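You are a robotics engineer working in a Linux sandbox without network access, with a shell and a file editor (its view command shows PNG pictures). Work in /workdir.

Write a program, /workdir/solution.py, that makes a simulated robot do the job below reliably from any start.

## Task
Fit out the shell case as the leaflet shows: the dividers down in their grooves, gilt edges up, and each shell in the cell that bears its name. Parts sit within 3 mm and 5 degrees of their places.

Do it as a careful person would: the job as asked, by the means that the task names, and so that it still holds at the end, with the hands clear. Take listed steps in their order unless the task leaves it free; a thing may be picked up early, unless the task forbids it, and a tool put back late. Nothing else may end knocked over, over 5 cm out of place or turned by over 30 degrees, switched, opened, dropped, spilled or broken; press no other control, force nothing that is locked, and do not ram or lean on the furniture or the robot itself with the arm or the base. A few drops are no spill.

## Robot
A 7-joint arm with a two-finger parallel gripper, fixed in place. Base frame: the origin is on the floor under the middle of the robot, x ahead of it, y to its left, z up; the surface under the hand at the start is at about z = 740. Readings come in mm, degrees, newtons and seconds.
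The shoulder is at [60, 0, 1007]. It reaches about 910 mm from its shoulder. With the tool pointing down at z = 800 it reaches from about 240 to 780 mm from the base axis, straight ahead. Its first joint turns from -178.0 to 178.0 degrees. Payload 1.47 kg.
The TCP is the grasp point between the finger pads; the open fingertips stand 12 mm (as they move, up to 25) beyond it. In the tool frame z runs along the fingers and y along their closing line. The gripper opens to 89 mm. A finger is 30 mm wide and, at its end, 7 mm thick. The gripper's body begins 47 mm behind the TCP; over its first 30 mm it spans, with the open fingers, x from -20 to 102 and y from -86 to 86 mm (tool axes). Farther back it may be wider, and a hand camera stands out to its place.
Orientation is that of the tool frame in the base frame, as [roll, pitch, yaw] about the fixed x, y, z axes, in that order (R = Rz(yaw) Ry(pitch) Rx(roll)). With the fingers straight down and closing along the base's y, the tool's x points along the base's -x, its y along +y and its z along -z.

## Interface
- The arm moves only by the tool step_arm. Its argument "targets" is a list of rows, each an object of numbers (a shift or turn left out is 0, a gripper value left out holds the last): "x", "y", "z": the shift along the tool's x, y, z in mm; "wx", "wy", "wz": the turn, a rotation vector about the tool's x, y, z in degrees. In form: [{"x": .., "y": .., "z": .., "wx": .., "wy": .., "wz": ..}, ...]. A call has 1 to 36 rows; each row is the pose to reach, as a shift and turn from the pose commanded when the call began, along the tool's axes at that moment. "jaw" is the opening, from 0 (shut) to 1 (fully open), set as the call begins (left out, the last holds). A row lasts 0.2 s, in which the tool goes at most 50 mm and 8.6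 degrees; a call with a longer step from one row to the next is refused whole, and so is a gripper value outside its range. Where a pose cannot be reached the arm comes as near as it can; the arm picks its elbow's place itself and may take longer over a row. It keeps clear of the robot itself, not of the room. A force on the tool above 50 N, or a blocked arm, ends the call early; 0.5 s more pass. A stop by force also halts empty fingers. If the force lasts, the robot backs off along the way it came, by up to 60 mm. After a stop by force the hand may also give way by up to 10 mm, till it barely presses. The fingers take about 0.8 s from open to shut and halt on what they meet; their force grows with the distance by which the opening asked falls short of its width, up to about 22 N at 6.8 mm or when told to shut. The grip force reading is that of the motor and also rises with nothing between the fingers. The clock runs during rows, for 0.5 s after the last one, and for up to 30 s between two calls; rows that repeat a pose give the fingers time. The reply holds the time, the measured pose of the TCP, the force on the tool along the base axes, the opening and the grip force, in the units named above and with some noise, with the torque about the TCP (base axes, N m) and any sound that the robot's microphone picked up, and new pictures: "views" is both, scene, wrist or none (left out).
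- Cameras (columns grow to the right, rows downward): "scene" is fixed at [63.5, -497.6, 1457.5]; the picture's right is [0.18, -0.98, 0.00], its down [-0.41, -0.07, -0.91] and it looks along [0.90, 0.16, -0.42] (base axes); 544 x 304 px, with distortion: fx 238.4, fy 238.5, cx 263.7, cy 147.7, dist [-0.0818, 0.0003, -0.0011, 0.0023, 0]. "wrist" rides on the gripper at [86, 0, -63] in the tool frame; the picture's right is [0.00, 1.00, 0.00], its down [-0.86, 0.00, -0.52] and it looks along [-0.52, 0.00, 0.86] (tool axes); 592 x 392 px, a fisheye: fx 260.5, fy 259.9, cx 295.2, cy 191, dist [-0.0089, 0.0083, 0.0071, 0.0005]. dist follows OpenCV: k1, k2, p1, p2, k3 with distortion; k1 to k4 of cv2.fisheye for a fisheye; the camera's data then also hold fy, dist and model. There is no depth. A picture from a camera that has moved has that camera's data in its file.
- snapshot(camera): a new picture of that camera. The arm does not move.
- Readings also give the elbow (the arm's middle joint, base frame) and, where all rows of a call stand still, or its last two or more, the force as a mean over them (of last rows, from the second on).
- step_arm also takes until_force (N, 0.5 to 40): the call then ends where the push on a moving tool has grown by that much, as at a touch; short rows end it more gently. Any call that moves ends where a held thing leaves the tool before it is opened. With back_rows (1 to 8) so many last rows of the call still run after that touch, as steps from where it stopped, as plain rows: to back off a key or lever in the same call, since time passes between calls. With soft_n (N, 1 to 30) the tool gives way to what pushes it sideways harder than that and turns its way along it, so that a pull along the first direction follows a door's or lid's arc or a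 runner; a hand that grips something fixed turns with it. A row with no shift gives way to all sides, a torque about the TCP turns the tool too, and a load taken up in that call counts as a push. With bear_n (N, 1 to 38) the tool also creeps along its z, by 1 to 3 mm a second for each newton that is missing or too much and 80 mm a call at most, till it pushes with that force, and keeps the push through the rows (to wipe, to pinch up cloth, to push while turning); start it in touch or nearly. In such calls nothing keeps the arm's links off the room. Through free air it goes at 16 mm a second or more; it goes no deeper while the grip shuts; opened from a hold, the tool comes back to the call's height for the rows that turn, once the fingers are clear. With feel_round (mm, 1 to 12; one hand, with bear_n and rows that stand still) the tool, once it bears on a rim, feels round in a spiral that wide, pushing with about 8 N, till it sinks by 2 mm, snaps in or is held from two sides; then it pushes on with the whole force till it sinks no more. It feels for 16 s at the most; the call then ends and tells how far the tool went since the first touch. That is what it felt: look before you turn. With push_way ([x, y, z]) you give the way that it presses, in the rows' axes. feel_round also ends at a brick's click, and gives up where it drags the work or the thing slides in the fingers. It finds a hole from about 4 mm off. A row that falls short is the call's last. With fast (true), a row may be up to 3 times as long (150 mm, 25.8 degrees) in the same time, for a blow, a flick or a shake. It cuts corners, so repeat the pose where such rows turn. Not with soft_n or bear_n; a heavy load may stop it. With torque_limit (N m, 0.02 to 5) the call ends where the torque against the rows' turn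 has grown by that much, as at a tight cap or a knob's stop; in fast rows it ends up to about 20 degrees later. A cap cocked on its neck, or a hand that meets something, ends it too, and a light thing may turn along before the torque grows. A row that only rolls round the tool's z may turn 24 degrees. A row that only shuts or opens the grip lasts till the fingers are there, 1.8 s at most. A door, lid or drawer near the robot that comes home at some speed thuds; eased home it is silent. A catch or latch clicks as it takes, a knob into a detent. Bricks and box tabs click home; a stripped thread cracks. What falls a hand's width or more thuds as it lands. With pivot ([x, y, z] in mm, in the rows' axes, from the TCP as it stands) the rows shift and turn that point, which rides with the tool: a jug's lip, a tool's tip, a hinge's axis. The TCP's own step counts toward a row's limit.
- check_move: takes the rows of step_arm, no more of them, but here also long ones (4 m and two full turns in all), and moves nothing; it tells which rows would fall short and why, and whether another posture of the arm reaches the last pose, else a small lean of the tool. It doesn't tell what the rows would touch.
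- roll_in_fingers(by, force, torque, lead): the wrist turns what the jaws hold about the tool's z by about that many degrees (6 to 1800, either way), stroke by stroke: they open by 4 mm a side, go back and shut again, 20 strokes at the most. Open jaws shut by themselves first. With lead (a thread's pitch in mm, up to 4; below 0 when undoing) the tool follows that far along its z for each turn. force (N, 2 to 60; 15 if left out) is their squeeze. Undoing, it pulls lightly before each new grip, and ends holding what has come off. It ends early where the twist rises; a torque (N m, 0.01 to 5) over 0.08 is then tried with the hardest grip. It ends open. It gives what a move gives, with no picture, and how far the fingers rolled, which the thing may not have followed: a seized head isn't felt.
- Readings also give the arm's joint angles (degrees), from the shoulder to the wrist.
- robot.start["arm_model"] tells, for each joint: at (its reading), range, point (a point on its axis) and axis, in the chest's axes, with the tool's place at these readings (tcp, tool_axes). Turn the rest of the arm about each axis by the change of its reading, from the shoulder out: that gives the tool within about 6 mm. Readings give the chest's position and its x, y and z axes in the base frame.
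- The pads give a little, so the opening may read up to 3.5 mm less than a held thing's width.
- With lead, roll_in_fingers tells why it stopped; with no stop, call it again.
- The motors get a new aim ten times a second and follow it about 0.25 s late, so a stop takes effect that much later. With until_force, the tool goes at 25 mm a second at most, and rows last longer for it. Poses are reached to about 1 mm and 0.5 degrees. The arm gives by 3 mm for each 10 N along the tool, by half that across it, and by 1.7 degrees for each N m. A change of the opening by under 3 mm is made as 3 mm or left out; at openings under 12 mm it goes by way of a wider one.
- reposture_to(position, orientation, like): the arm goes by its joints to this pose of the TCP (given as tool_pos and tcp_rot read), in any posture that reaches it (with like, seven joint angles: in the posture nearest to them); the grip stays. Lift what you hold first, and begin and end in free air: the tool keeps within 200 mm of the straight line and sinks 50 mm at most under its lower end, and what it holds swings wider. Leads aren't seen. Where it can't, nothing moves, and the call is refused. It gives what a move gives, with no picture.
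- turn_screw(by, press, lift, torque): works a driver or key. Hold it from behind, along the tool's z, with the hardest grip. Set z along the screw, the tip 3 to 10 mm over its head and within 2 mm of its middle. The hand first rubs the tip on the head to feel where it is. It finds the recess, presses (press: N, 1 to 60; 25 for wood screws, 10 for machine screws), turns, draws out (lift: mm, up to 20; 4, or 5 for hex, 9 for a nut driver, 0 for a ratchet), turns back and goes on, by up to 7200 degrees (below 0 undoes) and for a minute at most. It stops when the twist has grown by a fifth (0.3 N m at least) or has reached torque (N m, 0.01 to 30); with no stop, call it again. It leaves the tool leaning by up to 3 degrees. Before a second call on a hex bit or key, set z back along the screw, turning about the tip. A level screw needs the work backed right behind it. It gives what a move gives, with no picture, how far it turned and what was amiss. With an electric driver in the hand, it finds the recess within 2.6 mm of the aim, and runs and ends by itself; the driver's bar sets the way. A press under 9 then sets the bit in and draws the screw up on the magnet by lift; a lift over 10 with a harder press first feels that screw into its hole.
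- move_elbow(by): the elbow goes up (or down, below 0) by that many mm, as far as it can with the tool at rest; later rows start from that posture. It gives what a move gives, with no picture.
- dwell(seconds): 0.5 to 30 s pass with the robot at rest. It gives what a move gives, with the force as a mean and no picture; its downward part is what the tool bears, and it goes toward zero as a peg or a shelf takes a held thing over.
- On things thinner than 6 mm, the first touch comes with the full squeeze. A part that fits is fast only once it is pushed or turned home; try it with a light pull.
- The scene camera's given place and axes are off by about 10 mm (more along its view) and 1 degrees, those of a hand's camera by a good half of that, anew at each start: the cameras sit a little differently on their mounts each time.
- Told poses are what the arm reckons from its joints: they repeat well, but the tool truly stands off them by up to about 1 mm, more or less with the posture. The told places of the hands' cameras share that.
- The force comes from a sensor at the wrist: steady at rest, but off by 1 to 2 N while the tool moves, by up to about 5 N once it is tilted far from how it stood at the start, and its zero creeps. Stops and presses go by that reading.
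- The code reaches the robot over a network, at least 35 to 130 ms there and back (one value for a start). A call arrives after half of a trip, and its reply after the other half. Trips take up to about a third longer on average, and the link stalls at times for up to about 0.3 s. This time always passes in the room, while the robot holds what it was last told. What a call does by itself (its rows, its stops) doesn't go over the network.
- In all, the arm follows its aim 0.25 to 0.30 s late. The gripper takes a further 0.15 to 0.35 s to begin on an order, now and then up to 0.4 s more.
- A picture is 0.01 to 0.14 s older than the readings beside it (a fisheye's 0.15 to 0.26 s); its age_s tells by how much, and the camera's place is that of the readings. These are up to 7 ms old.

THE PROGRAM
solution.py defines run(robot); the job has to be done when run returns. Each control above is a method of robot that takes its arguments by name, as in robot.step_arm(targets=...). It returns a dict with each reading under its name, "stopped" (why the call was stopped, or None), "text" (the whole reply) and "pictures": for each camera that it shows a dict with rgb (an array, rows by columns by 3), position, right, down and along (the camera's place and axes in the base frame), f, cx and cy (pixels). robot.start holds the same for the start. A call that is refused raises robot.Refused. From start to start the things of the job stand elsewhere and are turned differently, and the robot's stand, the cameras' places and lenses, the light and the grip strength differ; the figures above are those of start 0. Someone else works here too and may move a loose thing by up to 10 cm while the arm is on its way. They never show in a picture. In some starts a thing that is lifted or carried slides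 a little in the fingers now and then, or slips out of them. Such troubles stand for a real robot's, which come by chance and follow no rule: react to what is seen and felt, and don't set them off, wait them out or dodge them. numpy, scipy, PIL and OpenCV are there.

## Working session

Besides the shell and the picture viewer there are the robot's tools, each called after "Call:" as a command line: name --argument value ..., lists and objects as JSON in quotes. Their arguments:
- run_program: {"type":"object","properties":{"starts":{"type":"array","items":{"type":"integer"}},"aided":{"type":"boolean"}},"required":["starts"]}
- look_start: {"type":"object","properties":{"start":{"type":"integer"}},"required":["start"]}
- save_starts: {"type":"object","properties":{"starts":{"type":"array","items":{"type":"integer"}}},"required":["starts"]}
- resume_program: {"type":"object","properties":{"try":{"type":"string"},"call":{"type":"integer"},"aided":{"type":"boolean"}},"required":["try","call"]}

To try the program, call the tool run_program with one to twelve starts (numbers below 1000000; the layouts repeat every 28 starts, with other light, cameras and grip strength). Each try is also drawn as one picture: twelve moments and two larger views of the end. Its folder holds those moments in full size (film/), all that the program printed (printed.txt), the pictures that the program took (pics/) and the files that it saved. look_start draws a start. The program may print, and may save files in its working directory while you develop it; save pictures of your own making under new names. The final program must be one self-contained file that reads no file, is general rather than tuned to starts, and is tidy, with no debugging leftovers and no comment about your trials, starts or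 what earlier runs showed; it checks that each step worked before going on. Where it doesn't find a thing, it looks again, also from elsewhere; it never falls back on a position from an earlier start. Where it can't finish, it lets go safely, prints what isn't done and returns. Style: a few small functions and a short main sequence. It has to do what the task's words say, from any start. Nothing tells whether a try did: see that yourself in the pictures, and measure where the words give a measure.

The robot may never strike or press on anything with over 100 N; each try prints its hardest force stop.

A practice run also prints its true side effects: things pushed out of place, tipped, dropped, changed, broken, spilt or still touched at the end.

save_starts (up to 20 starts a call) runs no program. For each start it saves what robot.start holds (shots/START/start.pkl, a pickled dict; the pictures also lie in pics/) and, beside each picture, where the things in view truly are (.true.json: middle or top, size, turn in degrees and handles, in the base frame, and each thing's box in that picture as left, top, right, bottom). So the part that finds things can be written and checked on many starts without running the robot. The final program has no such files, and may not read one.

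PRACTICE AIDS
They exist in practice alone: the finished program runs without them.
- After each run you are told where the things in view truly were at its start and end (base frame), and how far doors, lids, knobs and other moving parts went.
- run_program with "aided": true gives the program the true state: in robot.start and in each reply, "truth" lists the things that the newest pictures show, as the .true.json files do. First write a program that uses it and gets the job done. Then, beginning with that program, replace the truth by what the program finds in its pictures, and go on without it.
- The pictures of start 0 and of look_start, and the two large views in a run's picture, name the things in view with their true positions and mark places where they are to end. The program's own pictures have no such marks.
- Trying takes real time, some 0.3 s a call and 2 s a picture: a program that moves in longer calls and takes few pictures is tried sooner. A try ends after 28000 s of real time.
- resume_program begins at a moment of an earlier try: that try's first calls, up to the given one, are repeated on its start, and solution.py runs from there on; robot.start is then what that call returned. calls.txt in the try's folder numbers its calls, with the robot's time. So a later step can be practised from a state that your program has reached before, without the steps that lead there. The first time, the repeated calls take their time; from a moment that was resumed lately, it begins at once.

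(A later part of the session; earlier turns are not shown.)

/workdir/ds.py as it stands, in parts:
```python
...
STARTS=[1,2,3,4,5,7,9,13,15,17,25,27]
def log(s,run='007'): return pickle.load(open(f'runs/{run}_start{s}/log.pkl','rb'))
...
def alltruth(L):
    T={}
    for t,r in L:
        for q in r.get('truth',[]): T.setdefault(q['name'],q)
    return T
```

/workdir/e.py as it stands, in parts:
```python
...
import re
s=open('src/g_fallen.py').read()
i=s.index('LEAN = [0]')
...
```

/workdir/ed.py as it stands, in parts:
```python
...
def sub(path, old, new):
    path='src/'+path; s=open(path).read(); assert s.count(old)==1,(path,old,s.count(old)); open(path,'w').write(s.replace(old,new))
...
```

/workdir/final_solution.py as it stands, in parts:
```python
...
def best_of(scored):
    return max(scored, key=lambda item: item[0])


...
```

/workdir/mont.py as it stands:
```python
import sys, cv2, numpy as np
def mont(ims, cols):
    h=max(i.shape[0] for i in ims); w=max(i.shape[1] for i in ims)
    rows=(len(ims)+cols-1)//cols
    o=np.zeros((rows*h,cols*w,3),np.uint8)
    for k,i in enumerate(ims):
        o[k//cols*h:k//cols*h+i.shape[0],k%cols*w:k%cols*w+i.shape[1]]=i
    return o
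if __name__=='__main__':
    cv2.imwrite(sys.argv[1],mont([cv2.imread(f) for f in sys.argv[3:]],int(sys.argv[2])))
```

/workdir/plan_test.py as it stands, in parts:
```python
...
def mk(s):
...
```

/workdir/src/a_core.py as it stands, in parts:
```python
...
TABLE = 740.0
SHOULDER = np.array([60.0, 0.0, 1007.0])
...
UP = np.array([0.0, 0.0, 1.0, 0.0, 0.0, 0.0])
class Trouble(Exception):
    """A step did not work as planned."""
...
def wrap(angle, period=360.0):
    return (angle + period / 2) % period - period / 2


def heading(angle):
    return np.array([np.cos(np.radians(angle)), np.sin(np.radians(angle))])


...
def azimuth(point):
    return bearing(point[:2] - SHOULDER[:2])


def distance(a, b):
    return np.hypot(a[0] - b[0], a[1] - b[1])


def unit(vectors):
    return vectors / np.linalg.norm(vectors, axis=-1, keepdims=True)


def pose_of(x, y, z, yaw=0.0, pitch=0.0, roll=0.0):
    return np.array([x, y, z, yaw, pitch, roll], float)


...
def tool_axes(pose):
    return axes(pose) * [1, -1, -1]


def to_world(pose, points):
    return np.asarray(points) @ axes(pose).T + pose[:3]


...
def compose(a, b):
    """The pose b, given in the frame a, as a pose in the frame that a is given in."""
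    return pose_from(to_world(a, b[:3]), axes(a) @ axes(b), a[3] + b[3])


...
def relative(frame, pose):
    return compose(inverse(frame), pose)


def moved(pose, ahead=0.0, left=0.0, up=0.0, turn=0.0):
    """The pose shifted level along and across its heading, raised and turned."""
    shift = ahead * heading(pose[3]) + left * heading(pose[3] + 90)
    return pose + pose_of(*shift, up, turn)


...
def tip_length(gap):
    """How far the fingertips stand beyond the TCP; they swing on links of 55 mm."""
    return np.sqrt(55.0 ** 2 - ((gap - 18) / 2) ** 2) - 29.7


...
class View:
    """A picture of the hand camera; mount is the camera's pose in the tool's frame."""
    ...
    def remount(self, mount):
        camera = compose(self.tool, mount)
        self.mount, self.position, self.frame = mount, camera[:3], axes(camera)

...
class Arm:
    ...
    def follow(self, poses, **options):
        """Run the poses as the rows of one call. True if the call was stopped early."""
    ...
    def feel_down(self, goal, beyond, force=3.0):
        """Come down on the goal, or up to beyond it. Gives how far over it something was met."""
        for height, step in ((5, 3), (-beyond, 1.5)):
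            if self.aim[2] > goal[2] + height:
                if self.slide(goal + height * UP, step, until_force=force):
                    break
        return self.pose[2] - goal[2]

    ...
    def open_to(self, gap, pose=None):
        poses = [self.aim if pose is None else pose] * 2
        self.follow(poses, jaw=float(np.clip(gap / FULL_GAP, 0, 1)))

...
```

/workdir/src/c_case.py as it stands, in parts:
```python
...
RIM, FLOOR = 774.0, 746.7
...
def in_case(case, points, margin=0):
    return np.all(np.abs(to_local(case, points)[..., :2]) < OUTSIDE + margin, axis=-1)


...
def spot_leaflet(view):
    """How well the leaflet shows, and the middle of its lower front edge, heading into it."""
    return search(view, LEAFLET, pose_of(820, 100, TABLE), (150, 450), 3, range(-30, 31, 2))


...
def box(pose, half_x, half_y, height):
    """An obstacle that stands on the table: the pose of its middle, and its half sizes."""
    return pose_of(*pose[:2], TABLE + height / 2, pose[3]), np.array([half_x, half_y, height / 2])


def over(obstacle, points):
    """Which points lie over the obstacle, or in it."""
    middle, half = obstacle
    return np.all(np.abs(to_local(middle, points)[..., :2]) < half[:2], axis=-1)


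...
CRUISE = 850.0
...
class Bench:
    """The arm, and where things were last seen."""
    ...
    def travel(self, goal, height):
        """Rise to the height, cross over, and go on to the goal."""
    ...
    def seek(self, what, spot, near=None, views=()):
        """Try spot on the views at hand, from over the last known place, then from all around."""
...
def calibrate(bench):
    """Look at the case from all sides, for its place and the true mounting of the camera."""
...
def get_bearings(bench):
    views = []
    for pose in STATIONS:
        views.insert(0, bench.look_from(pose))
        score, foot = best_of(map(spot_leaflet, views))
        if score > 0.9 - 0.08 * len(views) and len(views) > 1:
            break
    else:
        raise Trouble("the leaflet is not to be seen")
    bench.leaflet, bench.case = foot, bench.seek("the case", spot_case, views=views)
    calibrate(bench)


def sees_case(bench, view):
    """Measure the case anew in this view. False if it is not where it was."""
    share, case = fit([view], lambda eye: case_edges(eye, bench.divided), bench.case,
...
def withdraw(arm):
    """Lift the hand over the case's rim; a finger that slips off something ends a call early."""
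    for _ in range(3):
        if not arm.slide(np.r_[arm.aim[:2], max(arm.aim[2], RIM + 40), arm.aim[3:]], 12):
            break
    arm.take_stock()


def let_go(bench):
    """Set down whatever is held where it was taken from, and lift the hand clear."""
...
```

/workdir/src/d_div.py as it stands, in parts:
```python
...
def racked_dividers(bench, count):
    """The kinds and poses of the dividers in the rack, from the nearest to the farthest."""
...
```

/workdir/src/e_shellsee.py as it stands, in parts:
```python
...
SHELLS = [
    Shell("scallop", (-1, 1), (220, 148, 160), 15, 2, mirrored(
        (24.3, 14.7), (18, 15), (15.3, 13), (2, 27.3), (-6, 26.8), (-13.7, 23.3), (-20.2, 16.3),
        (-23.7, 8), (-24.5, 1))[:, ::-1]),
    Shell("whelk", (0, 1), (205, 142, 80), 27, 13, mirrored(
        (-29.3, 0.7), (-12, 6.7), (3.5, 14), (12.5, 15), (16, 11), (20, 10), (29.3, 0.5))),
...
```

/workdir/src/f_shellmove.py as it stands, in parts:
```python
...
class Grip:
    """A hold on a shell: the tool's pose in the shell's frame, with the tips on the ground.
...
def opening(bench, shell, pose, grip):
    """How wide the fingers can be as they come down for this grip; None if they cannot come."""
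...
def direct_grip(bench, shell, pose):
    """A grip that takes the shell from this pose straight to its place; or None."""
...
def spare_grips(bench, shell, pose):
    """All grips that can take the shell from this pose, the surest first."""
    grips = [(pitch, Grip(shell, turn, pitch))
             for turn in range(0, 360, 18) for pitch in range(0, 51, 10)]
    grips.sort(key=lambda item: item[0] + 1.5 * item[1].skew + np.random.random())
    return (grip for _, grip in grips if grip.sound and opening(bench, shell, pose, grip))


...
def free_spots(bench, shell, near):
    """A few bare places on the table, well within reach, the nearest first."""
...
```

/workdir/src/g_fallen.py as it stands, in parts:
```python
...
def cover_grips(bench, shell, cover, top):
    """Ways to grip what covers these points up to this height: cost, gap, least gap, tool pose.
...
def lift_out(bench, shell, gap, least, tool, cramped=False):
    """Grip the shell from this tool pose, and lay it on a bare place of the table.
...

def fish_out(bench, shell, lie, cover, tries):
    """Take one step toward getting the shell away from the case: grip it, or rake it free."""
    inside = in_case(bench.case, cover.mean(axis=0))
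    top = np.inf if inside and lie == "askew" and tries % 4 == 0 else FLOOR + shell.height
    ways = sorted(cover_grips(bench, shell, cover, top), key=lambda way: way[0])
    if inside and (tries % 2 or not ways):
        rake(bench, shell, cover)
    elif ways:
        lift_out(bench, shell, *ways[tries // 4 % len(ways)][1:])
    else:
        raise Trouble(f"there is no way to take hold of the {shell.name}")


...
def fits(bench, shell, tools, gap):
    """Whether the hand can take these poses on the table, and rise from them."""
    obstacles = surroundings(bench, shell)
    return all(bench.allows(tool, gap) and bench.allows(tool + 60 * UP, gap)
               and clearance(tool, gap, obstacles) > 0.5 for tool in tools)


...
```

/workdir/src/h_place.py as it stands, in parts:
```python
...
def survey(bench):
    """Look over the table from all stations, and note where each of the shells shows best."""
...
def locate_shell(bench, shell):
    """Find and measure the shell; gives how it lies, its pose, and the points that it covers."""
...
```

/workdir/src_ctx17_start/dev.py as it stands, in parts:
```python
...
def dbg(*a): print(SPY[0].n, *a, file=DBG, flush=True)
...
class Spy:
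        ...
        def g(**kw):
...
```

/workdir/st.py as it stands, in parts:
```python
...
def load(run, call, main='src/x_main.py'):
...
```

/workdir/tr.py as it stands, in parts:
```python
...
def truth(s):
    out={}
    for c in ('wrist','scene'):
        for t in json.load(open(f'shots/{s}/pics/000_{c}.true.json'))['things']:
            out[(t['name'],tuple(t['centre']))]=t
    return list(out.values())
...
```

```bash
cd /workdir && cat ds.py tr.py | head -50; cat > t5.py <<'E'
from lib import *
from tr import truth
import pickle,glob,sys
from multiprocessing import Pool
TL={}
for s in range(28):
    l=[t for t in truth(s) if 'leaflet' in t['name']] or ([v for k,v in alltruth(log(s)).items() if 'leaflet' in k] if s in STARTS else [])
    if l: TL[s]=l[0]
print(len(TL), TL[min(TL)])
def one(d):
    s=int(d.split('start')[1])
    if s%28 not in TL: return None
    try: L=pickle.load(open(d+'/log.pkl','rb'))
    except Exception: return None
    V=[r for t,r in L if t!='start' and 'get_bearings' in t[1] and 'calibrate' not in t[1]]
    after=[r for t,r in L if t!='start' and 'get_bearings' not in t[1]]
    if not V or not after: return None
    m=after[0]['mount']; l=TL[s%28]; T=moved(pose_of(*l['centre'][:2],TABLE,l['yaw']+90),-90)
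    a=best_of(spot_leaflet(View(r,r['mount'])) for r in V); b=[spot_leaflet(View(r,m)) for r in V]
    f=lambda q:f'{q[0]:.2f} {relative(T,q[1])[[0,1,3]].round(0)}'
    return f'{s%28:2d} {d[5:]} old {f(a)} new '+' | '.join(map(f,b))
D=[d for r in ('076','082','083','086') for d in sorted(glob.glob(f'runs/{r}_start*'))]
with Pool(6) as p:
    for o in p.map(one,D):
        if o: print(o)
E
python t5.py
```

```text
import pickle,glob,numpy as np,cv2
from mont import mont
STARTS=[1,2,3,4,5,7,9,13,15,17,25,27]
def log(s,run='007'): return pickle.load(open(f'runs/{run}_start{s}/log.pkl','rb'))
def pics(L,tag): return [r for t,r in L if t!='start' and tag in t[1]]
def save(name,ims,cols): cv2.imwrite(f'view/{name}.png',mont([np.clip(i,0,255).astype(np.uint8) if i.ndim==3 else cv2.cvtColor(np.clip(i,0,255).astype(np.uint8),cv2.COLOR_GRAY2RGB) for i in ims],cols)[...,::-1])
def alltruth(L):
    T={}
    for t,r in L:
        for q in r.get('truth',[]): T.setdefault(q['name'],q)
    return T
import json,pickle,numpy as np
def truth(s):
    out={}
    for c in ('wrist','scene'):
        for t in json.load(open(f'shots/{s}/pics/000_{c}.true.json'))['things']:
            out[(t['name'],tuple(t['centre']))]=t
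    return list(out.values())
if __name__=='__main__':
  sizes={}
  for s in range(28):
    T=truth(s); d=pickle.load(open(f'shots/{s}/start.pkl','rb'))
    print(s,d['tool_pos'],d['tcp_rot'],len(T),[ (t['name'][:13],t['centre'],t['yaw']) for t in T if t['name'] in('shell case','divider block')])
    for t in T: sizes.setdefault(t['name'],set()).add(tuple(t['size'])+tuple(t['foot_top_z']))
    P=np.array([t['centre'] for t in T if 'small' in t['name']])
    D=np.linalg.norm(P[:,None,:2]-P[None,:,:2],axis=2)+np.eye(len(P))*999
    print('    shells',P.min(0)[:2],P.max(0)[:2],'r',r.min().round(),r.max().round(),'mind',D.min().round())
  for k,v in sizes.items(): print(k,v)
12 {'name': 'shell case leaflet', 'centre': [906.0, 158.0, 873.0], 'size': [420.0, 193.0, 265.0], 'yaw': -87.0, 'tilt': 0, 'foot_top_z': [740.0, 1005.0]}
25 076_start361 old 0.93 [-7.  5.  0.] new 0.77 [-1.  2.  0.] | 0.89 [-7.  8.  0.]
27 076_start363 old 0.88 [-6. -6. -1.] new 0.55 [  1. 195.  -1.] | 0.87 [-3. -0. -1.]
 1 076_start365 old 0.91 [-5. -5.  1.] new 0.86 [-2. -5. -1.] | 0.94 [-5.  4. -1.]
 2 076_start366 old 0.89 [-11.   1.   0.] new 0.81 [-5. -3.  0.] | 0.88 [-8.  3.  0.]
 3 082_start367 old 0.90 [-0. -0.  1.] new 0.85 [ -2. -36.   1.] | 0.89 [-3. -3.  1.] | 0.85 [ -2. -39.   1.] | 0.89 [-3. -3.  1.] | 0.90 [-3. -0.  1.] | 0.33 [-131.   22.  -15.]
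 4 082_start368 old 0.84 [-0.  9.  1.] new 0.75 [ 0. -3.  1.] | 0.90 [-3.  3.  1.]
 5 082_start369 old 0.95 [-5.  7.  0.] new 0.91 [-5. -2.  0.] | 0.93 [-5.  7.  0.]
 7 082_start371 old 0.88 [-6.  2. -1.] new 0.60 [ -3. 185.   1.] | 0.91 [-3. -4.  1.]
 9 082_start373 old 0.82 [ 4. -0.  1.] new 0.83 [-2. -3.  1.] | 0.85 [-5.  3.  1.]
13 082_start377 old 0.81 [10. -1. -1.] new 0.84 [-5. -2. -1.] | 0.82 [-5.  7. -1.]
15 083_start379 old 0.90 [ -0. -19.   1.] new 0.60 [ -3. 170.   1.] | 0.90 [-6. -4.  1.]
17 083_start381 old 0.89 [-3. -9.  0.] new 0.77 [-2. 30.  0.] | 0.94 [-6.  0.  0.]
25 083_start389 old 0.92 [-7.  5.  0.] new 0.82 [-4. -1.  0.] | 0.95 [-7.  8.  0.]
```

```bash
cd /workdir && cat > t6.py <<'E'
from lib import *
import pickle,glob
from multiprocessing import Pool
def one(d):
    s=int(d.split('start')[1])
    try: L=pickle.load(open(d+'/log.pkl','rb'))
    except Exception: return None
    V=[r for t,r in L if t!='start' and 'get_bearings' in t[1] and 'calibrate' not in t[1]]
    after=[r for t,r in L if t!='start' and 'get_bearings' not in t[1]]
    if not V or not after: return None
    m=after[0]['mount']
    return s%28, best_of(spot_leaflet(View(r,m)) for r in V)
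D=[d for r in ('076','082','083','086') for d in sorted(glob.glob(f'runs/{r}_start*'))]
T={}
with Pool(6) as p:
    for o in p.map(one,D):
        if o: T.setdefault(o[0],[]).append(o[1])
for k in sorted(T): print(k,[(round(float(a),2),b[[0,1,3]].tolist()) for a,b in T[k]])
pickle.dump({k:best_of(v)[1] for k,v in T.items()},open('leaflets.pkl','wb'))
E
python t6.py; cat > t7.py <<'E'
from plan_test import *
import pickle
from multiprocessing import Pool
LF=pickle.load(open('leaflets.pkl','rb'))
def one(s):
    rng=np.random.default_rng(s); b=mk(s); base=dict(b.shells); out=[]
    for sh in SHELLS:
        n=[]
        for i in range(16):
            b.leaflet=LF[s]+pose_of(rng.uniform(-6,4),rng.uniform(-8,8),0,rng.uniform(-2,2))
            p=base[sh]+pose_of(*rng.uniform(-2,2,2),0,rng.uniform(-2,2))
            if direct_grip(b,sh,p): n.append(99)
            else: n.append(len(list(itertools.islice(spare_grips(b,sh,p),10))))
            if i==2 and min(n)>=10: break
        if min(n)<5: out.append((sh.name,round(distance(base[sh],SHOULDER)),relative(LF[s],base[sh])[:2].round().tolist(),sorted(n)))
    return s,out
with Pool(6) as p:
    for s,o in p.map(one,range(28)):
        for q in o: print(s,q)
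E
python t7.py | tail -n +2
```

```text
0 [(0.91, [832.0, 187.0, -2.0]), (0.9, [826.0, 196.0, -2.0])]
1 [(0.94, [811.0, 157.0, 2.0])]
2 [(0.88, [811.0, 211.0, 2.0])]
3 [(0.9, [799.0, 118.0, 4.0])]
4 [(0.9, [799.0, 313.0, 0.0])]
5 [(0.93, [793.0, 274.0, 0.0])]
6 [(0.93, [838.0, 130.0, 0.0])]
7 [(0.91, [862.0, -56.0, 0.0])]
8 [(0.88, [799.0, 364.0, -2.0])]
9 [(0.85, [814.0, 313.0, 2.0])]
10 [(0.91, [811.0, 349.0, 2.0])]
11 [(0.92, [802.0, 166.0, 2.0])]
12 [(0.92, [808.0, 175.0, -4.0])]
13 [(0.84, [853.0, 241.0, -4.0])]
14 [(0.91, [748.0, 169.0, 6.0])]
15 [(0.9, [859.0, -8.0, 2.0])]
16 [(0.88, [814.0, 232.0, -8.0])]
17 [(0.94, [808.0, 103.0, 2.0])]
18 [(0.91, [772.0, 277.0, -2.0])]
19 [(0.92, [799.0, 199.0, 0.0]), (0.87, [799.0, 196.0, 0.0])]
20 [(0.9, [805.0, 295.0, -4.0]), (0.91, [805.0, 295.0, -4.0]), (0.9, [805.0, 292.0, -4.0])]
21 [(0.9, [775.0, 181.0, -2.0]), (0.92, [772.0, 178.0, -2.0])]
22 [(0.87, [805.0, 163.0, -2.0]), (0.87, [802.0, 163.0, -2.0])]
23 [(0.89, [853.0, 79.0, 6.0]), (0.89, [853.0, 76.0, 6.0])]
24 [(0.86, [808.0, 160.0, -2.0]), (0.87, [811.0, 160.0, -2.0])]
25 [(0.89, [787.0, 319.0, -2.0]), (0.95, [787.0, 319.0, -2.0])]
26 [(0.9, [763.0, 349.0, -2.0])]
27 [(0.87, [862.0, -74.0, 2.0])]
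0 ('scallop', 791, [21.0, -296.0], [1, 1, 1, 1, 1, 1, 1, 2, 2, 2, 2, 2, 2, 3, 3, 3])
7 ('scallop', 833, [-32.0, -263.0], [1, 1, 1, 2, 3, 3, 3, 3, 3, 3, 3, 3, 4, 4, 4, 4])
14 ('starfish', 773, [43.0, -303.0], [4, 4, 4, 4, 5, 5, 5, 5, 5, 6, 6, 6, 6, 6, 7, 7])
16 ('whelk', 753, [37.0, -292.0], [1, 3, 4, 4, 5, 5, 5, 6, 7, 99, 99, 99, 99, 99, 99, 99])
25 ('cowrie', 777, [59.0, -287.0], [2, 3, 5, 7, 7, 7, 7, 7, 7, 7, 7, 7, 7, 7, 7, 7])
25 ('turret', 800, [79.0, -444.0], [4, 5, 5, 5, 5, 6, 6, 6, 6, 6, 6, 6, 6, 6, 6, 6])
```

```bash
cd /workdir && cat > t8.py <<'E'
from plan_test import *
import pickle
from multiprocessing import Pool
LF=pickle.load(open('leaflets.pkl','rb'))
def fine(b,sh,p,ts,ps,top):
    return any(g.sound and opening(b,sh,p,g) for g in (Grip(sh,t,q) for q in range(0,top,ps) for t in range(0,360,ts)))
def one(s):
    rng=np.random.default_rng(s); b=mk(s); b.leaflet=LF[s]; base=dict(b.shells); out=[]; n=0
    for sh in SHELLS:
        for i in range(8):
            p=base[sh]+pose_of(*heading(rng.uniform(0,360))*rng.uniform(50,100),0,rng.uniform(-20,20))
            l=relative(LF[s],p)
            if in_case(b.case,p[:3],35) or any(distance(p,q)<60 for o,q in base.items() if o is not sh) or (l[0]>-35 and abs(l[1])<245) or over(box(b.rack_middle,125,135,20),p[:3]): continue
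            n+=1; b.shells=dict(base); b.shells[sh]=p
            if not direct_grip(b,sh,p) and next(spare_grips(b,sh,p),None) is None:
                out.append((sh.name,round(distance(p,SHOULDER)),l[:2].round().tolist(),round(wrap(p[3]-azimuth(p),180)),'fine',fine(b,sh,p,9,5,56),'cover',any(cover_grips(b,sh,to_world(p,sh.outline),FLOOR+sh.height))))
    return s,n,out
N=0;K=0
with Pool(6) as p:
    for s,n,o in p.map(one,range(28)):
        N+=n;K+=len(o)
        for q in o: print(s,q)
print(N,K)
E
time python t8.py | tail -n +2
```

```text
0 ('scallop', 879, [111.0, -284.0], -14, 'fine', False, 'cover', False)
0 ('scallop', 879, [106.0, -330.0], -47, 'fine', False, 'cover', False)
5 ('starfish', 774, [40.0, -251.0], 1, 'fine', False, 'cover', False)
7 ('scallop', 917, [59.0, -260.0], 26, 'fine', False, 'cover', False)
7 ('moon snail', 868, [-22.0, -325.0], 27, 'fine', False, 'cover', False)
12 ('starfish', 158, [-593.0, -298.0], 55, 'fine', True, 'cover', False)
14 ('starfish', 768, [51.0, -250.0], 52, 'fine', False, 'cover', False)
14 ('starfish', 763, [46.0, -249.0], 85, 'fine', False, 'cover', False)
15 ('moon snail', 882, [-16.0, -372.0], 20, 'fine', False, 'cover', False)
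16 ('whelk', 849, [133.0, -274.0], -31, 'fine', False, 'cover', False)
17 ('olive', 129, [-635.0, -133.0], -88, 'fine', False, 'cover', False)
25 ('cowrie', 853, [137.0, -313.0], -6, 'fine', True, 'cover', False)
25 ('cowrie', 842, [121.0, -249.0], -46, 'fine', False, 'cover', False)
25 ('cowrie', 862, [144.0, -271.0], -25, 'fine', False, 'cover', False)
1324 14
real	0m39.664s
user	1m12.699s
sys	0m0.281s
```

```bash
cd /workdir && python - <<'E'
from ed import *
sub('c_case.py','''    bench.leaflet, bench.case = foot, bench.seek("the case", spot_case, views=views)
    calibrate(bench)
''','''    bench.leaflet, bench.case = foot, bench.seek("the case", spot_case, views=views)
    calibrate(bench)
    for view in views:
        view.remount(bench.arm.mount)
    bench.leaflet = best_of(map(spot_leaflet, views))[1]
''')
sub('g_fallen.py','''def fish_out(bench, shell, lie, cover, tries):
    """Take one step toward getting the shell away from the case: grip it, or rake it free."""
''','''def drag_free(bench, shell, cover):
    """Press on a shell that no grip can take, and drag it toward a bare place within easy reach."""
    arm, top = bench.arm, pose_of(*cover.mean(axis=0)[:2], TABLE + shell.height)
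    for spot, pitch, turn in itertools.product(free_spots(bench, shell, top), range(0, 61, 10),
                                               (0, 25, -25, 50, -50)):
        way = pose_of(*unit((spot - top)[:2]), 0)
        tips = top - 4 * way + pose_of(0, 0, 0, azimuth(top) + turn, pitch)
        start = compose(tips, pose_of(15 * (pitch > 0), 0, tip_length(12)))
        path = np.linspace(start, start + 70 * way, 15)
        if fits(bench, shell, path[::7], 12):
            break
    else:
        raise Trouble(f"there is no way to take hold of the {shell.name}")
    arm.open_to(12)
    bench.travel(start + 30 * UP, CRUISE)
    height = arm.feel_down(start, 6, 2)
    arm.follow(path + height * UP, bear_n=2, push_way=(-tool_axes(start)[2]).tolist())
    dbg('  dragged', shell.name, pitch, turn, 'h', round(height, 1), arm.pose - path[-1], arm.force, arm.reply['stopped'])
    bench.shells[shell] = top + 60 * way
    withdraw(arm)


def fish_out(bench, shell, lie, cover, tries):
    """Take one step toward freeing a shell that is hard to get at: grip, rake or drag it."""
''')
sub('g_fallen.py','''        lift_out(bench, shell, *ways[tries // 4 % len(ways)][1:])
    else:
        raise Trouble(f"there is no way to take hold of the {shell.name}")
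''','''        lift_out(bench, shell, *ways[tries // 4 % len(ways)][1:])
    else:
        drag_free(bench, shell, cover)
''')
E
cat > src/x_far.py <<'E'

def run(robot):
    bench = Bench(robot)
    get_bearings(bench)
    dbg('leaflet', bench.leaflet, 'case', bench.case)
    racked = racked_dividers(bench, 4); bench.rack_middle = bench.rack
    survey(bench)
    for shell in sorted(SHELLS, key=lambda s: -distance(bench.shells[s], SHOULDER))[:5]:
        try:
            lie, pose, cover = locate_shell(bench, shell)
            drag_free(bench, shell, cover)
            lie, after, cover = locate_shell(bench, shell)
            t = truth(bench.arm, shell.name)
            dbg('RESULT', shell.name, round(distance(pose, SHOULDER)), round(distance(after, SHOULDER)), 'moved', round(distance(pose, after)), lie, t and t['tilt'])
        except Trouble as e: dbg('TROUBLE', e); let_go(bench)
E
./build.sh src/x_far.py
```

```text
(no output)
```

Call:
run_program --starts '[1008,7,25]' --aided true

```text
start 1008: the program ran to its end; ended at 302 s after 200 calls; force stops 0; side effects: none; picture: runs/087_start1008/film.png
truly, at the start (base frame, mm): shell case middle [447.0, 205.0, 757.0], turned 93.0 degrees; long divider middle [521.0, 558.0, 760.0], turned -1.0 degrees; long divider middle [520.0, 510.0, 760.0], turned -1.0 degrees; short divider middle [520.0, 462.0, 760.0], turned -1.0 degrees; short divider middle [519.0, 414.0, 760.0], turned -1.0 degrees; small scallop shell middle [843.0, -110.0, 747.0], turned -37.0 degrees; small whelk shell middle [611.0, -14.0, 753.0], turned 163.0 degrees; small cockle shell middle [741.0, 58.0, 750.0], turned 2.0 degrees; small cowrie shell middle [509.0, -132.0, 750.0], turned -141.0 degrees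; small red starfish middle [691.0, 239.0, 747.0], turned -73.0 degrees; small moon snail shell middle [670.0, -237.0, 750.0], turned 87.0 degrees; small turret shell middle [395.0, -1.0, 749.0], turned 178.0 degrees; small urchin shell middle [503.0, -209.0, 751.0], turned -119.0 degrees; small olive shell middle [399.0, -79.0, 750.0], turned 17.0 degrees; divider block middle [520.0, 486.0, 747.0], turned -1.0 degrees
truly, at the end (base frame, mm): shell case middle [447.0, 205.0, 757.0], turned 93.0 degrees; long divider middle [521.0, 558.0, 760.0], turned -1.0 degrees; long divider middle [520.0, 510.0, 760.0], turned -1.0 degrees; short divider middle [520.0, 462.0, 760.0], turned -1.0 degrees; short divider middle [519.0, 414.0, 760.0], turned -1.0 degrees; small scallop shell middle [818.0, -109.0, 747.0], turned -37.0 degrees; small whelk shell middle [580.0, -6.0, 753.0], turned 174.0 degrees; small cockle shell middle [680.0, 54.0, 750.0], turned 4.0 degrees; small cowrie shell middle [509.0, -132.0, 750.0], turned -141.0 degrees; small red starfish middle [668.0, 191.0, 747.0], turned -69.0 degrees; small moon snail shell middle [617.0, -261.0, 750.0], turned 94.0 degrees; small turret shell middle [395.0, -1.0, 749.0], turned 178.0 degrees; small urchin shell middle [503.0, -209.0, 751.0], turned -119.0 degrees; small olive shell middle [399.0, -79.0, 750.0], turned 17.0 degrees; shell case leaflet middle [923.0, 188.0, 873.0], turned -91.0 degrees

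start 7: the program ran to its end; ended at 286 s after 173 calls; force stops 0; side effects: none; picture: runs/087_start7/film.png
truly, at the start (base frame, mm): shell case middle [605.0, 0.0, 757.0], turned -90.0 degrees; long divider middle [553.0, 331.0, 760.0], turned 8.0 degrees; long divider middle [560.0, 283.0, 760.0], turned 8.0 degrees; short divider middle [567.0, 236.0, 760.0], turned 8.0 degrees; short divider middle [574.0, 188.0, 760.0], turned 8.0 degrees; small scallop shell middle [830.0, -319.0, 747.0], turned -6.0 degrees; small whelk shell middle [630.0, -299.0, 753.0], turned 5.0 degrees; small cockle shell middle [795.0, -186.0, 750.0], turned 119.0 degrees; small cowrie shell middle [399.0, -282.0, 750.0], turned -137.0 degrees; small red starfish middle [679.0, -204.0, 747.0], turned 78.0 degrees; small moon snail shell middle [759.0, -388.0, 750.0], turned -11.0 degrees; small turret shell middle [425.0, -83.0, 749.0], turned -41.0 degrees; small urchin shell middle [562.0, -360.0, 751.0], turned -156.0 degrees; small olive shell middle [772.0, -87.0, 750.0], turned -34.0 degrees
truly, at the end (base frame, mm): shell case middle [605.0, 0.0, 757.0], turned -90.0 degrees; long divider middle [553.0, 331.0, 760.0], turned 8.0 degrees; long divider middle [560.0, 283.0, 760.0], turned 8.0 degrees; short divider middle [567.0, 236.0, 760.0], turned 8.0 degrees; short divider middle [574.0, 188.0, 760.0], turned 8.0 degrees; small scallop shell middle [830.0, -319.0, 747.0], turned -6.0 degrees; small whelk shell middle [630.0, -299.0, 753.0], turned 5.0 degrees; small cockle shell middle [731.0, -196.0, 750.0], turned 116.0 degrees; small cowrie shell middle [399.0, -282.0, 750.0], turned -137.0 degrees; small red starfish middle [620.0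, -223.0, 747.0], turned 86.0 degrees; small moon snail shell middle [758.0, -388.0, 750.0], turned -11.0 degrees; small turret shell middle [425.0, -83.0, 749.0], turned -41.0 degrees; small urchin shell middle [562.0, -360.0, 751.0], turned -156.0 degrees; small olive shell middle [772.0, -87.0, 750.0], turned -34.0 degrees; shell case leaflet middle [955.0, -54.0, 873.0], turned -91.0 degrees

start 25: the program ran to its end; ended at 292 s after 188 calls; force stops 0; side effects: none; picture: runs/087_start25/film.png
truly, at the start (base frame, mm): shell case middle [509.0, 200.0, 757.0], turned -89.0 degrees; long divider middle [590.0, 538.0, 760.0], turned -8.0 degrees; long divider middle [584.0, 490.0, 760.0], turned -8.0 degrees; short divider middle [577.0, 443.0, 760.0], turned -8.0 degrees; short divider middle [570.0, 395.0, 760.0], turned -8.0 degrees; small scallop shell middle [580.0, -58.0, 747.0], turned -3.0 degrees; small whelk shell middle [761.0, -19.0, 753.0], turned 91.0 degrees; small cockle shell middle [305.0, -82.0, 750.0], turned 127.0 degrees; small cowrie shell middle [836.0, 30.0, 750.0], turned 158.0 degrees; small red starfish middle [668.0, 102.0, 747.0], turned -175.0 degrees; small moon snail shell middle [690.0, -26.0, 750.0], turned -161.0 degrees; small turret shell middle [850.0, -127.0, 749.0], turned -69.0 degrees; small urchin shell middle [550.0, -207.0, 751.0], turned 154.0 degrees; small olive shell middle [447.0, -54.0, 750.0], turned 170.0 degrees; divider block middle [580.0, 466.0, 747.0], turned -8.0 degrees
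truly, at the end (base frame, mm): shell case middle [509.0, 200.0, 757.0], turned -89.0 degrees; long divider middle [590.0, 538.0, 760.0], turned -8.0 degrees; long divider middle [584.0, 490.0, 760.0], turned -8.0 degrees; short divider middle [577.0, 443.0, 760.0], turned -8.0 degrees; short divider middle [570.0, 395.0, 760.0], turned -8.0 degrees; small scallop shell middle [580.0, -58.0, 747.0], turned -3.0 degrees; small whelk shell middle [753.0, -26.0, 753.0], turned 90.0 degrees; small cockle shell middle [305.0, -82.0, 750.0], turned 127.0 degrees; small cowrie shell middle [798.0, -9.0, 750.0], turned 159.0 degrees; small red starfish middle [662.0, 43.0, 747.0], turned -173.0 degrees; small moon snail shell middle [666.0, -75.0, 750.0], turned -161.0 degrees; small turret shell middle [784.0, -121.0, 749.0], turned -69.0 degrees; small urchin shell middle [550.0, -207.0, 751.0], turned 154.0 degrees; small olive shell middle [447.0, -54.0, 750.0], turned 170.0 degrees; shell case leaflet middle [884.0, 308.0, 873.0], turned -92.0 degrees; divider block middle [580.0, 466.0, 747.0], turned -8.0 degrees
```

```bash
cd /workdir && for s in 1008 7 25; do grep -E "leaflet|dragged|RESULT|TROUBLE" runs/087_start$s/dbg.txt; done; grep -E "drag_free" runs/087_start7/calls_log.txt | cut -c1-260 | head -24
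```

```text
48 leaflet [826. 196. 740.  -2.   0.   0.] case [446.3 204.4 774.   93.3  -0.    0. ]
90   dragged scallop 30 25 h -1.3 [ 0.3  0.1 -5.4  0.1  0.2 -0. ] [0.3 0.1 0.2] None
102 RESULT scallop 789 765 moved 24 upright 0
118   dragged cockle 0 0 h -0.5 [-0.3  0.  -0.3  0.1 -0.1  0.1] [ 0.4 -0.1  0.9] None
124 RESULT cockle 683 622 moved 61 upright 0
140   dragged starfish 0 0 h -2.5 [ 0.9  0.3 -2.   0.1 -0.   0. ] [0.8 0.8 2.9] None
146 RESULT starfish 674 637 moved 53 upright 0
162   dragged moon snail 0 0 h -2.3 [ 1.1 -0.3 -2.7 -0.1  0.1 -0.1] [1.1 0.5 2.2] None
172 RESULT moon snail 654 614 moved 59 upright 0
188   dragged whelk 0 0 h -1.1 [-0.5  0.6 -1.5  0.1 -0.1 -0. ] [ 0.3 -0.1  0. ] None
200 RESULT whelk 551 519 moved 33 upright 0
36 leaflet [862. -59. 740.   0.   0.   0.] case [604.7  -0.5 774.  269.9   0.    0. ]
76 TROUBLE the arm stopped on its way: None
96   dragged moon snail 30 25 h -1.0 [ -0.1   0.2 -16.    0.1  -0.2  -0.2] [0. 0. 0.] None
113 RESULT moon snail 799 798 moved 1 upright 0
131   dragged cockle 20 0 h -1.3 [ 0.1  0.1 -1.4 -0.1 -0.1  0. ] [-0.3  0.2  0.8] None
137 RESULT cockle 758 699 moved 65 upright 0
149 TROUBLE there is no way to take hold of the olive
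167   dragged starfish 0 0 h -2.6 [-0.2  0.  -3.  -0.  -0.1  0.1] [0.5 0.3 1.8] None
173 RESULT starfish 652 603 moved 62 upright 0
36 leaflet [787. 319. 740.  -2.   0.   0.] case [508.3 199.5 774.  270.8   0.    0. ]
82   dragged turret 30 25 h -1.5 [-0.3  0.2 -0.7 -0.   0.1  0.1] [0.5 0.3 1.6] None
90 RESULT turret 799 734 moved 65 upright 0
108   dragged cowrie 20 0 h -0.2 [-0.4 -0.4 -1.4 -0.  -0.3 -0. ] [ 0.1  0.5 -0.1] None
114 RESULT cowrie 776 738 moved 54 upright 0
130   dragged whelk 10 0 h -0.3 [-0.3 -0.2 -8.  -0.3  0.1  0.1] [ 0.2 -0.1  0.3] None
144 RESULT whelk 701 693 moved 11 upright 0
160   dragged moon snail 0 0 h -0.6 [ 0.2 -0.3 -0.6 -0.  -0.  -0. ] [-0.1 -0.1  0.8] None
166 RESULT moon snail 631 610 moved 54 upright 0
182   dragged starfish 0 0 h -1.6 [-0.  -1.3 -0.2  0.2 -0.  -0. ] [0.2 0.4 1.3] None
188 RESULT starfish 618 606 moved 59 upright 0
72 127.4 drag_free>open_to [456.8, -163.0, 925.7, -22.1, 25.0, -0.3] e [0.5, 0.4, -0.9, 0.2] F [-0.1, 0.1, -0.1] [-0.01, -0.01, -0.02] g 11.8 0.0 j [6, -21, -31, 152, -25, 23, 18] {'jaw': 0.1348314606741573}  
73 128.6 drag_free>travel [549.4, -202.1, 935.7, -16.1, 14.2, -0.1] e [-0.0, 0.2, -0.4, -0.0] F [-0.4, 0.1, 0.1] [-0.02, -0.06, -0.02] g 11.8 0.0 j [18, 6, -42, 122, 8, 40, -12] {}  
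74 131.2 drag_free>travel [735.9, -280.6, 906.4, -4.0, 18.1, 0.2] e [0.2, -0.3, 1.0, -0.3] F [0.0, 0.0, 0.1] [0.0, 0.01, -0.01] g 11.8 0.1 j [-7, 48, -28, 67, 33, 55, -36] {}  
75 132.9 drag_free>travel [828.8, -320.1, 849.7, 2.4, 40.0, 0.1] e [0.0, -0.9, -0.3, -0.2] F [-0.2, 0.0, -0.2] [-0.02, -0.03, -0.06] g 11.8 0.0 j [-20, 66, -12, 48, 47, 36, -55] {}  
76 133.7 drag_free>travel [829.9, -320.7, 820.2, 2.6, 40.5, -0.3] e [1.1, -1.5, 6.2, 0.0] F [0.0, -0.2, 1.1] [0.0, 0.04, -0.05] g 11.8 0.2 j [-20, 69, -10, 47, 48, 34, -58] {}  
89 153.5 drag_free>open_to [435.2, -208.4, 927.4, -29.1, 24.9, 0.2] e [0.4, -0.2, 0.5, -0.0] F [-0.3, -0.3, -0.1] [0.03, -0.05, 0.0] g 11.8 0.1 j [13, -25, -44, 151, -36, 26, 26] {'jaw': 0.1348314606741573}  
90 155.7 drag_free>travel [516.3, -253.7, 933.4, -22.9, 13.1, -0.1] e [-0.1, 0.1, -0.5, -0.1] F [-0.2, 0.0, -0.1] [0.01, -0.02, 0.0] g 11.8 0.0 j [35, 8, -66, 122, 14, 42, -16] {}  
91 157.4 drag_free>travel [679.1, -345.0, 896.5, -10.4, 14.4, -0.2] e [-0.6, 0.0, -1.5, -0.1] F [0.0, 0.0, -0.2] [-0.01, -0.01, -0.01] g 11.8 0.0 j [-6, 48, -40, 71, 40, 59, -39] {}  
92 159.4 drag_free>travel [762.0, -391.3, 850.6, -4.0, 29.8, -0.3] e [0.6, -0.7, 0.6, 0.1] F [-0.4, -0.1, -0.1] [0.0, -0.06, -0.03] g 11.8 0.1 j [-19, 64, -28, 51, 50, 48, -50] {}  
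93 160.4 drag_free>travel [760.8, -390.7, 819.4, -4.1, 29.7, -0.2] e [-0.6, -0.1, -0.9, -0.0] F [-0.6, -0.3, -0.6] [0.02, -0.1, -0.01] g 11.8 0.0 j [-20, 66, -26, 51, 51, 45, -52] {}  
94 163.6 drag_free>feel_down [761.8, -391.1, 795.0, -4.0, 29.8, -0.2] e [0.4, -0.5, -0.3, 0.1] F [-0.4, -0.1, 0.0] [0.0, -0.05, -0.03] g 11.8 0.1 j [-19, 70, -27, 50, 54, 44, -53] {'until_force': 2}  
95 165.6 drag_free>feel_down [761.5, -390.9, 789.3, -4.0, 29.8, -0.2] e [0.1, -0.3, 5.0, 0.1] F [0.0, 0.2, 0.9] [0.02, 0.02, -0.03] g 11.8 0.2 j [-19, 70, -27, 50, 54, 44, -53] {'until_force': 2} stopped in row 7: the force on the tool changed by as much a 
96 169.2 drag_free [706.5, -346.9, 774.3, -4.0, 29.8, -0.2] e [-0.1, 0.2, -15.0, 0.1] F [0.0, 0.0, 0.0] [-0.01, 0.01, -0.04] g 11.8 0.1 j [-13, 54, -23, 80, 60, 31, -67] {'bear_n': 2, 'push_way': [-0.49999999999999983, -1.0408340855860843e-17, 0.86602540378443
97 170.7 drag_free>withdraw [706.7, -347.5, 814.7, -4.0, 29.9, -0.3] e [0.2, -0.6, 0.7, 0.0] F [0.0, 0.2, 0.0] [-0.03, 0.0, -0.06] g 11.8 0.1 j [-12, 50, -25, 81, 57, 34, -64] {}  
124 211.8 drag_free>open_to [476.0, -105.0, 926.4, -14.6, 25.0, 0.2] e [0.4, 0.4, -0.1, -0.3] F [-0.1, 0.2, 0.0] [-0.04, -0.02, -0.03] g 12.5 0.1 j [-5, -19, -10, 153, -7, 21, 6] {'jaw': 0.1348314606741573}  
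125 214.1 drag_free>travel [615.1, -140.1, 907.7, -14.4, 23.9, -0.1] e [-0.6, 0.5, 0.3, -0.1] F [0.0, 0.2, -0.1] [-0.03, 0.0, -0.03] g 12.5 0.1 j [-3, 10, -11, 124, 4, 22, -3] {}  
126 215.9 drag_free>travel [778.7, -182.1, 868.8, -14.5, 20.9, 0.3] e [-1.0, -0.7, -0.3, -0.2] F [-0.1, -0.3, -0.2] [0.03, -0.02, 0.0] g 12.5 0.1 j [-9, 46, -8, 74, 8, 40, -4] {}  
127 217.5 drag_free>travel [803.1, -187.0, 851.3, -14.4, 20.1, -0.2] e [-0.4, 0.2, 1.3, -0.1] F [0.1, 0.1, 0.1] [-0.01, 0.02, -0.02] g 12.5 0.0 j [-10, 54, -8, 62, 8, 44, -3] {}  
128 218.4 drag_free>travel [802.8, -187.1, 817.9, -14.4, 19.9, -0.2] e [-0.7, 0.1, 0.1, -0.1] F [0.1, 0.1, -0.1] [-0.03, 0.03, -0.02] g 12.5 0.0 j [-10, 57, -8, 62, 8, 41, -4] {}  
129 221.7 drag_free>feel_down [803.7, -187.4, 792.8, -14.4, 19.9, -0.1] e [0.2, -0.2, -0.0, -0.1] F [-0.1, -0.1, 0.0] [0.0, -0.01, -0.01] g 12.5 0.0 j [-10, 60, -7, 62, 9, 39, -4] {'until_force': 2}  
130 223.8 drag_free>feel_down [803.5, -187.2, 786.5, -14.4, 19.8, -0.1] e [-0.0, 0.0, 4.7, -0.1] F [-0.1, 0.0, 0.5] [0.0, 0.01, -0.02] g 12.5 0.0 j [-10, 60, -7, 62, 9, 38, -4] {'until_force': 2} stopped in row 8: the force on the tool changed by as much a 
131 227.4 drag_free [735.3, -202.2, 786.4, -14.4, 19.9, 0.0] e [0.1, 0.1, -0.1, -0.1] F [-0.3, 0.2, 0.8] [-0.03, -0.02, -0.03] g 12.5 0.1 j [-12, 46, -6, 87, 10, 27, -9] {'bear_n': 2, 'push_way': [-0.3420201433256687, -6.938893903907228e-18, 0.9396926207859081
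132 228.7 drag_free>withdraw [735.2, -202.8, 813.8, -14.4, 19.9, -0.1] e [-0.1, -0.6, -0.2, 0.0] F [0.1, 0.0, 0.0] [-0.01, 0.02, -0.02] g 12.5 0.1 j [-12, 44, -6, 87, 9, 30, -8] {}  
162 267.2 drag_free>open_to [466.3, -136.9, 926.8, -18.4, 24.9, -0.2] e [0.0, -0.3, 0.1, 0.2] F [0.0, 0.1, -0.1] [-0.01, -0.01, -0.03] g 12.2 0.1 j [-7, -19, -12, 153, -10, 21, 7] {'jaw': 0.1348314606741573}  
```

```bash
cd /workdir && ls runs/087_start7/film; python -c "
from tr import truth
print([(t['name'],t['centre'],t['size']) for t in truth(7) if 'small' not in t['name'] and 'divider' not in t['name']])"; sed -n 74,80p runs/087_start7/calls_log.txt | cut -c1-260; grep -E "take_shell>grasp" runs/082_start371/calls_log.txt | cut -c1-250 | awk -F'[][]' '{split($2,a,","); if (a[5]>25) print}' | head -12
```

```text
00_0s.png
01_19s.png
02_42s.png
03_62s.png
04_78s.png
05_97s.png
06_124s.png
07_146s.png
08_176s.png
09_208s.png
10_244s.png
11_286s.png
[('shell case', [605.0, 0.0, 757.0], [260.0, 224.0, 34.0])]
74 131.2 drag_free>travel [735.9, -280.6, 906.4, -4.0, 18.1, 0.2] e [0.2, -0.3, 1.0, -0.3] F [0.0, 0.0, 0.1] [0.0, 0.01, -0.01] g 11.8 0.1 j [-7, 48, -28, 67, 33, 55, -36] {}  
75 132.9 drag_free>travel [828.8, -320.1, 849.7, 2.4, 40.0, 0.1] e [0.0, -0.9, -0.3, -0.2] F [-0.2, 0.0, -0.2] [-0.02, -0.03, -0.06] g 11.8 0.0 j [-20, 66, -12, 48, 47, 36, -55] {}  
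76 133.7 drag_free>travel [829.9, -320.7, 820.2, 2.6, 40.5, -0.3] e [1.1, -1.5, 6.2, 0.0] F [0.0, -0.2, 1.1] [0.0, 0.04, -0.05] g 11.8 0.2 j [-20, 69, -10, 47, 48, 34, -58] {}  
77 135.3 let_go>withdraw [828.3, -319.0, 813.4, 2.5, 40.1, -0.0] e [-1.6, 1.7, -6.8, -0.1] F [0.1, 0.2, -0.1] [-0.03, 0.0, -0.07] g 11.8 0.1 j [-20, 70, -10, 48, 48, 34, -58] {}  
78 136.2 let_go>withdraw [829.5, -319.7, 814.8, 2.5, 40.1, -0.0] e [1.2, -0.7, 0.8, 0.0] F [-0.3, 0.1, -0.1] [-0.02, -0.04, -0.07] g 11.8 0.1 j [-20, 70, -10, 47, 48, 34, -57] {}  
79 138.4 locate_shell>open_to [829.0, -319.9, 814.5, 2.4, 40.2, -0.0] e [0.3, -0.7, 0.3, -0.1] F [-0.4, 0.0, -0.1] [-0.01, -0.06, -0.05] g 88.9 0.0 j [-21, 70, -10, 47, 48, 34, -57] {'jaw': 1.0}  
80 140.0 look_down>look_from>travel [828.4, -319.8, 848.0, 2.4, 40.2, -0.0] e [-0.3, -0.6, -2.0, -0.1] F [-0.2, 0.0, -0.1] [-0.02, -0.04, -0.06] g 88.9 0.0 j [-20, 66, -11, 49, 47, 36, -56] {}  
294 493.0 take_shell>grasp>travel [827.6, -316.7, 815.8, -6.1, 39.8, -0.2] e [-0.0, 0.2, 1.8, -0.1] F [0.4, 0.0, 0.3] [0.02, 0.06, 0.0] g 58.8 0.1 j [-25, 66, 3, 56, 25, 22, -38] {}  
295 494.0 take_shell>grasp>travel [826.8, -317.2, 804.3, -6.1, 40.1, -0.1] e [-0.8, -0.3, 2.0, -0.1] F [0.4, 0.1, 0.1] [0.02, 0.06, 0.0] g 58.8 0.1 j [-25, 67, 3, 56, 25, 21, -39] {}  
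296 497.8 take_shell>grasp>feel_down [828.0, -316.6, 770.6, -6.1, 40.1, -0.2] e [0.4, 0.3, -0.4, -0.1] F [0.2, 0.1, 0.3] [0.01, 0.08, 0.0] g 58.8 0.1 j [-25, 72, 4, 52, 25, 19, -40] {'until_force': 3.0}  
297 499.9 take_shell>grasp>feel_down [827.0, -317.5, 765.6, -6.1, 40.1, -0.1] e [-0.6, -0.6, 2.6, -0.1] F [0.1, 0.0, 1.5] [0.04, 0.09, -0.01] g 58.8 0.1 j [-26, 72, 5, 52, 25, 19, -40] {'until_force': 3.0} stopped in row 6: the force on the tool chan
298 500.7 restage>take_shell>grasp [827.1, -317.4, 765.6, -6.1, 40.1, -0.1] e [-0.5, -0.5, -0.3, -0.1] F [0.0, 0.0, 0.9] [0.02, 0.08, -0.01] g 58.8 0.0 j [-25, 72, 5, 52, 25, 19, -40] {}  
495 813.4 take_shell>grasp>travel [757.6, -383.7, 813.7, -65.3, 29.8, 0.2] e [-0.5, 0.5, -0.3, 0.1] F [0.6, 0.2, 0.8] [0.02, 0.15, -0.05] g 50.0 0.0 j [-5, 73, -46, 49, 29, 45, 34] {}  
496 815.0 take_shell>grasp>travel [757.8, -383.9, 802.6, -65.3, 29.9, 0.2] e [-0.3, 0.3, -0.9, 0.1] F [0.5, 0.4, 0.7] [0.0, 0.11, -0.04] g 50.0 0.1 j [-5, 74, -46, 49, 29, 44, 35] {}  
497 817.9 take_shell>grasp>feel_down [757.4, -384.3, 771.7, -65.3, 29.9, 0.2] e [-0.7, -0.1, -0.7, 0.1] F [0.5, 0.5, 0.9] [0.0, 0.13, -0.04] g 50.0 0.0 j [-6, 78, -45, 48, 30, 42, 36] {'until_force': 3.0}  
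498 820.0 take_shell>grasp>feel_down [757.7, -384.0, 766.8, -65.2, 29.9, 0.1] e [-0.4, 0.2, 2.4, 0.2] F [0.1, 0.8, 1.4] [-0.05, 0.15, -0.06] g 50.0 0.7 j [-6, 78, -44, 47, 29, 42, 36] {'until_force': 3.0} stopped in row 6: the force on the tool chang
499 820.8 restage>take_shell>grasp [757.8, -384.0, 766.8, -65.3, 29.9, 0.2] e [-0.3, 0.2, -0.1, 0.1] F [0.3, 0.6, 1.0] [-0.02, 0.13, -0.05] g 50.0 0.1 j [-6, 78, -44, 47, 29, 42, 36] {}  
```

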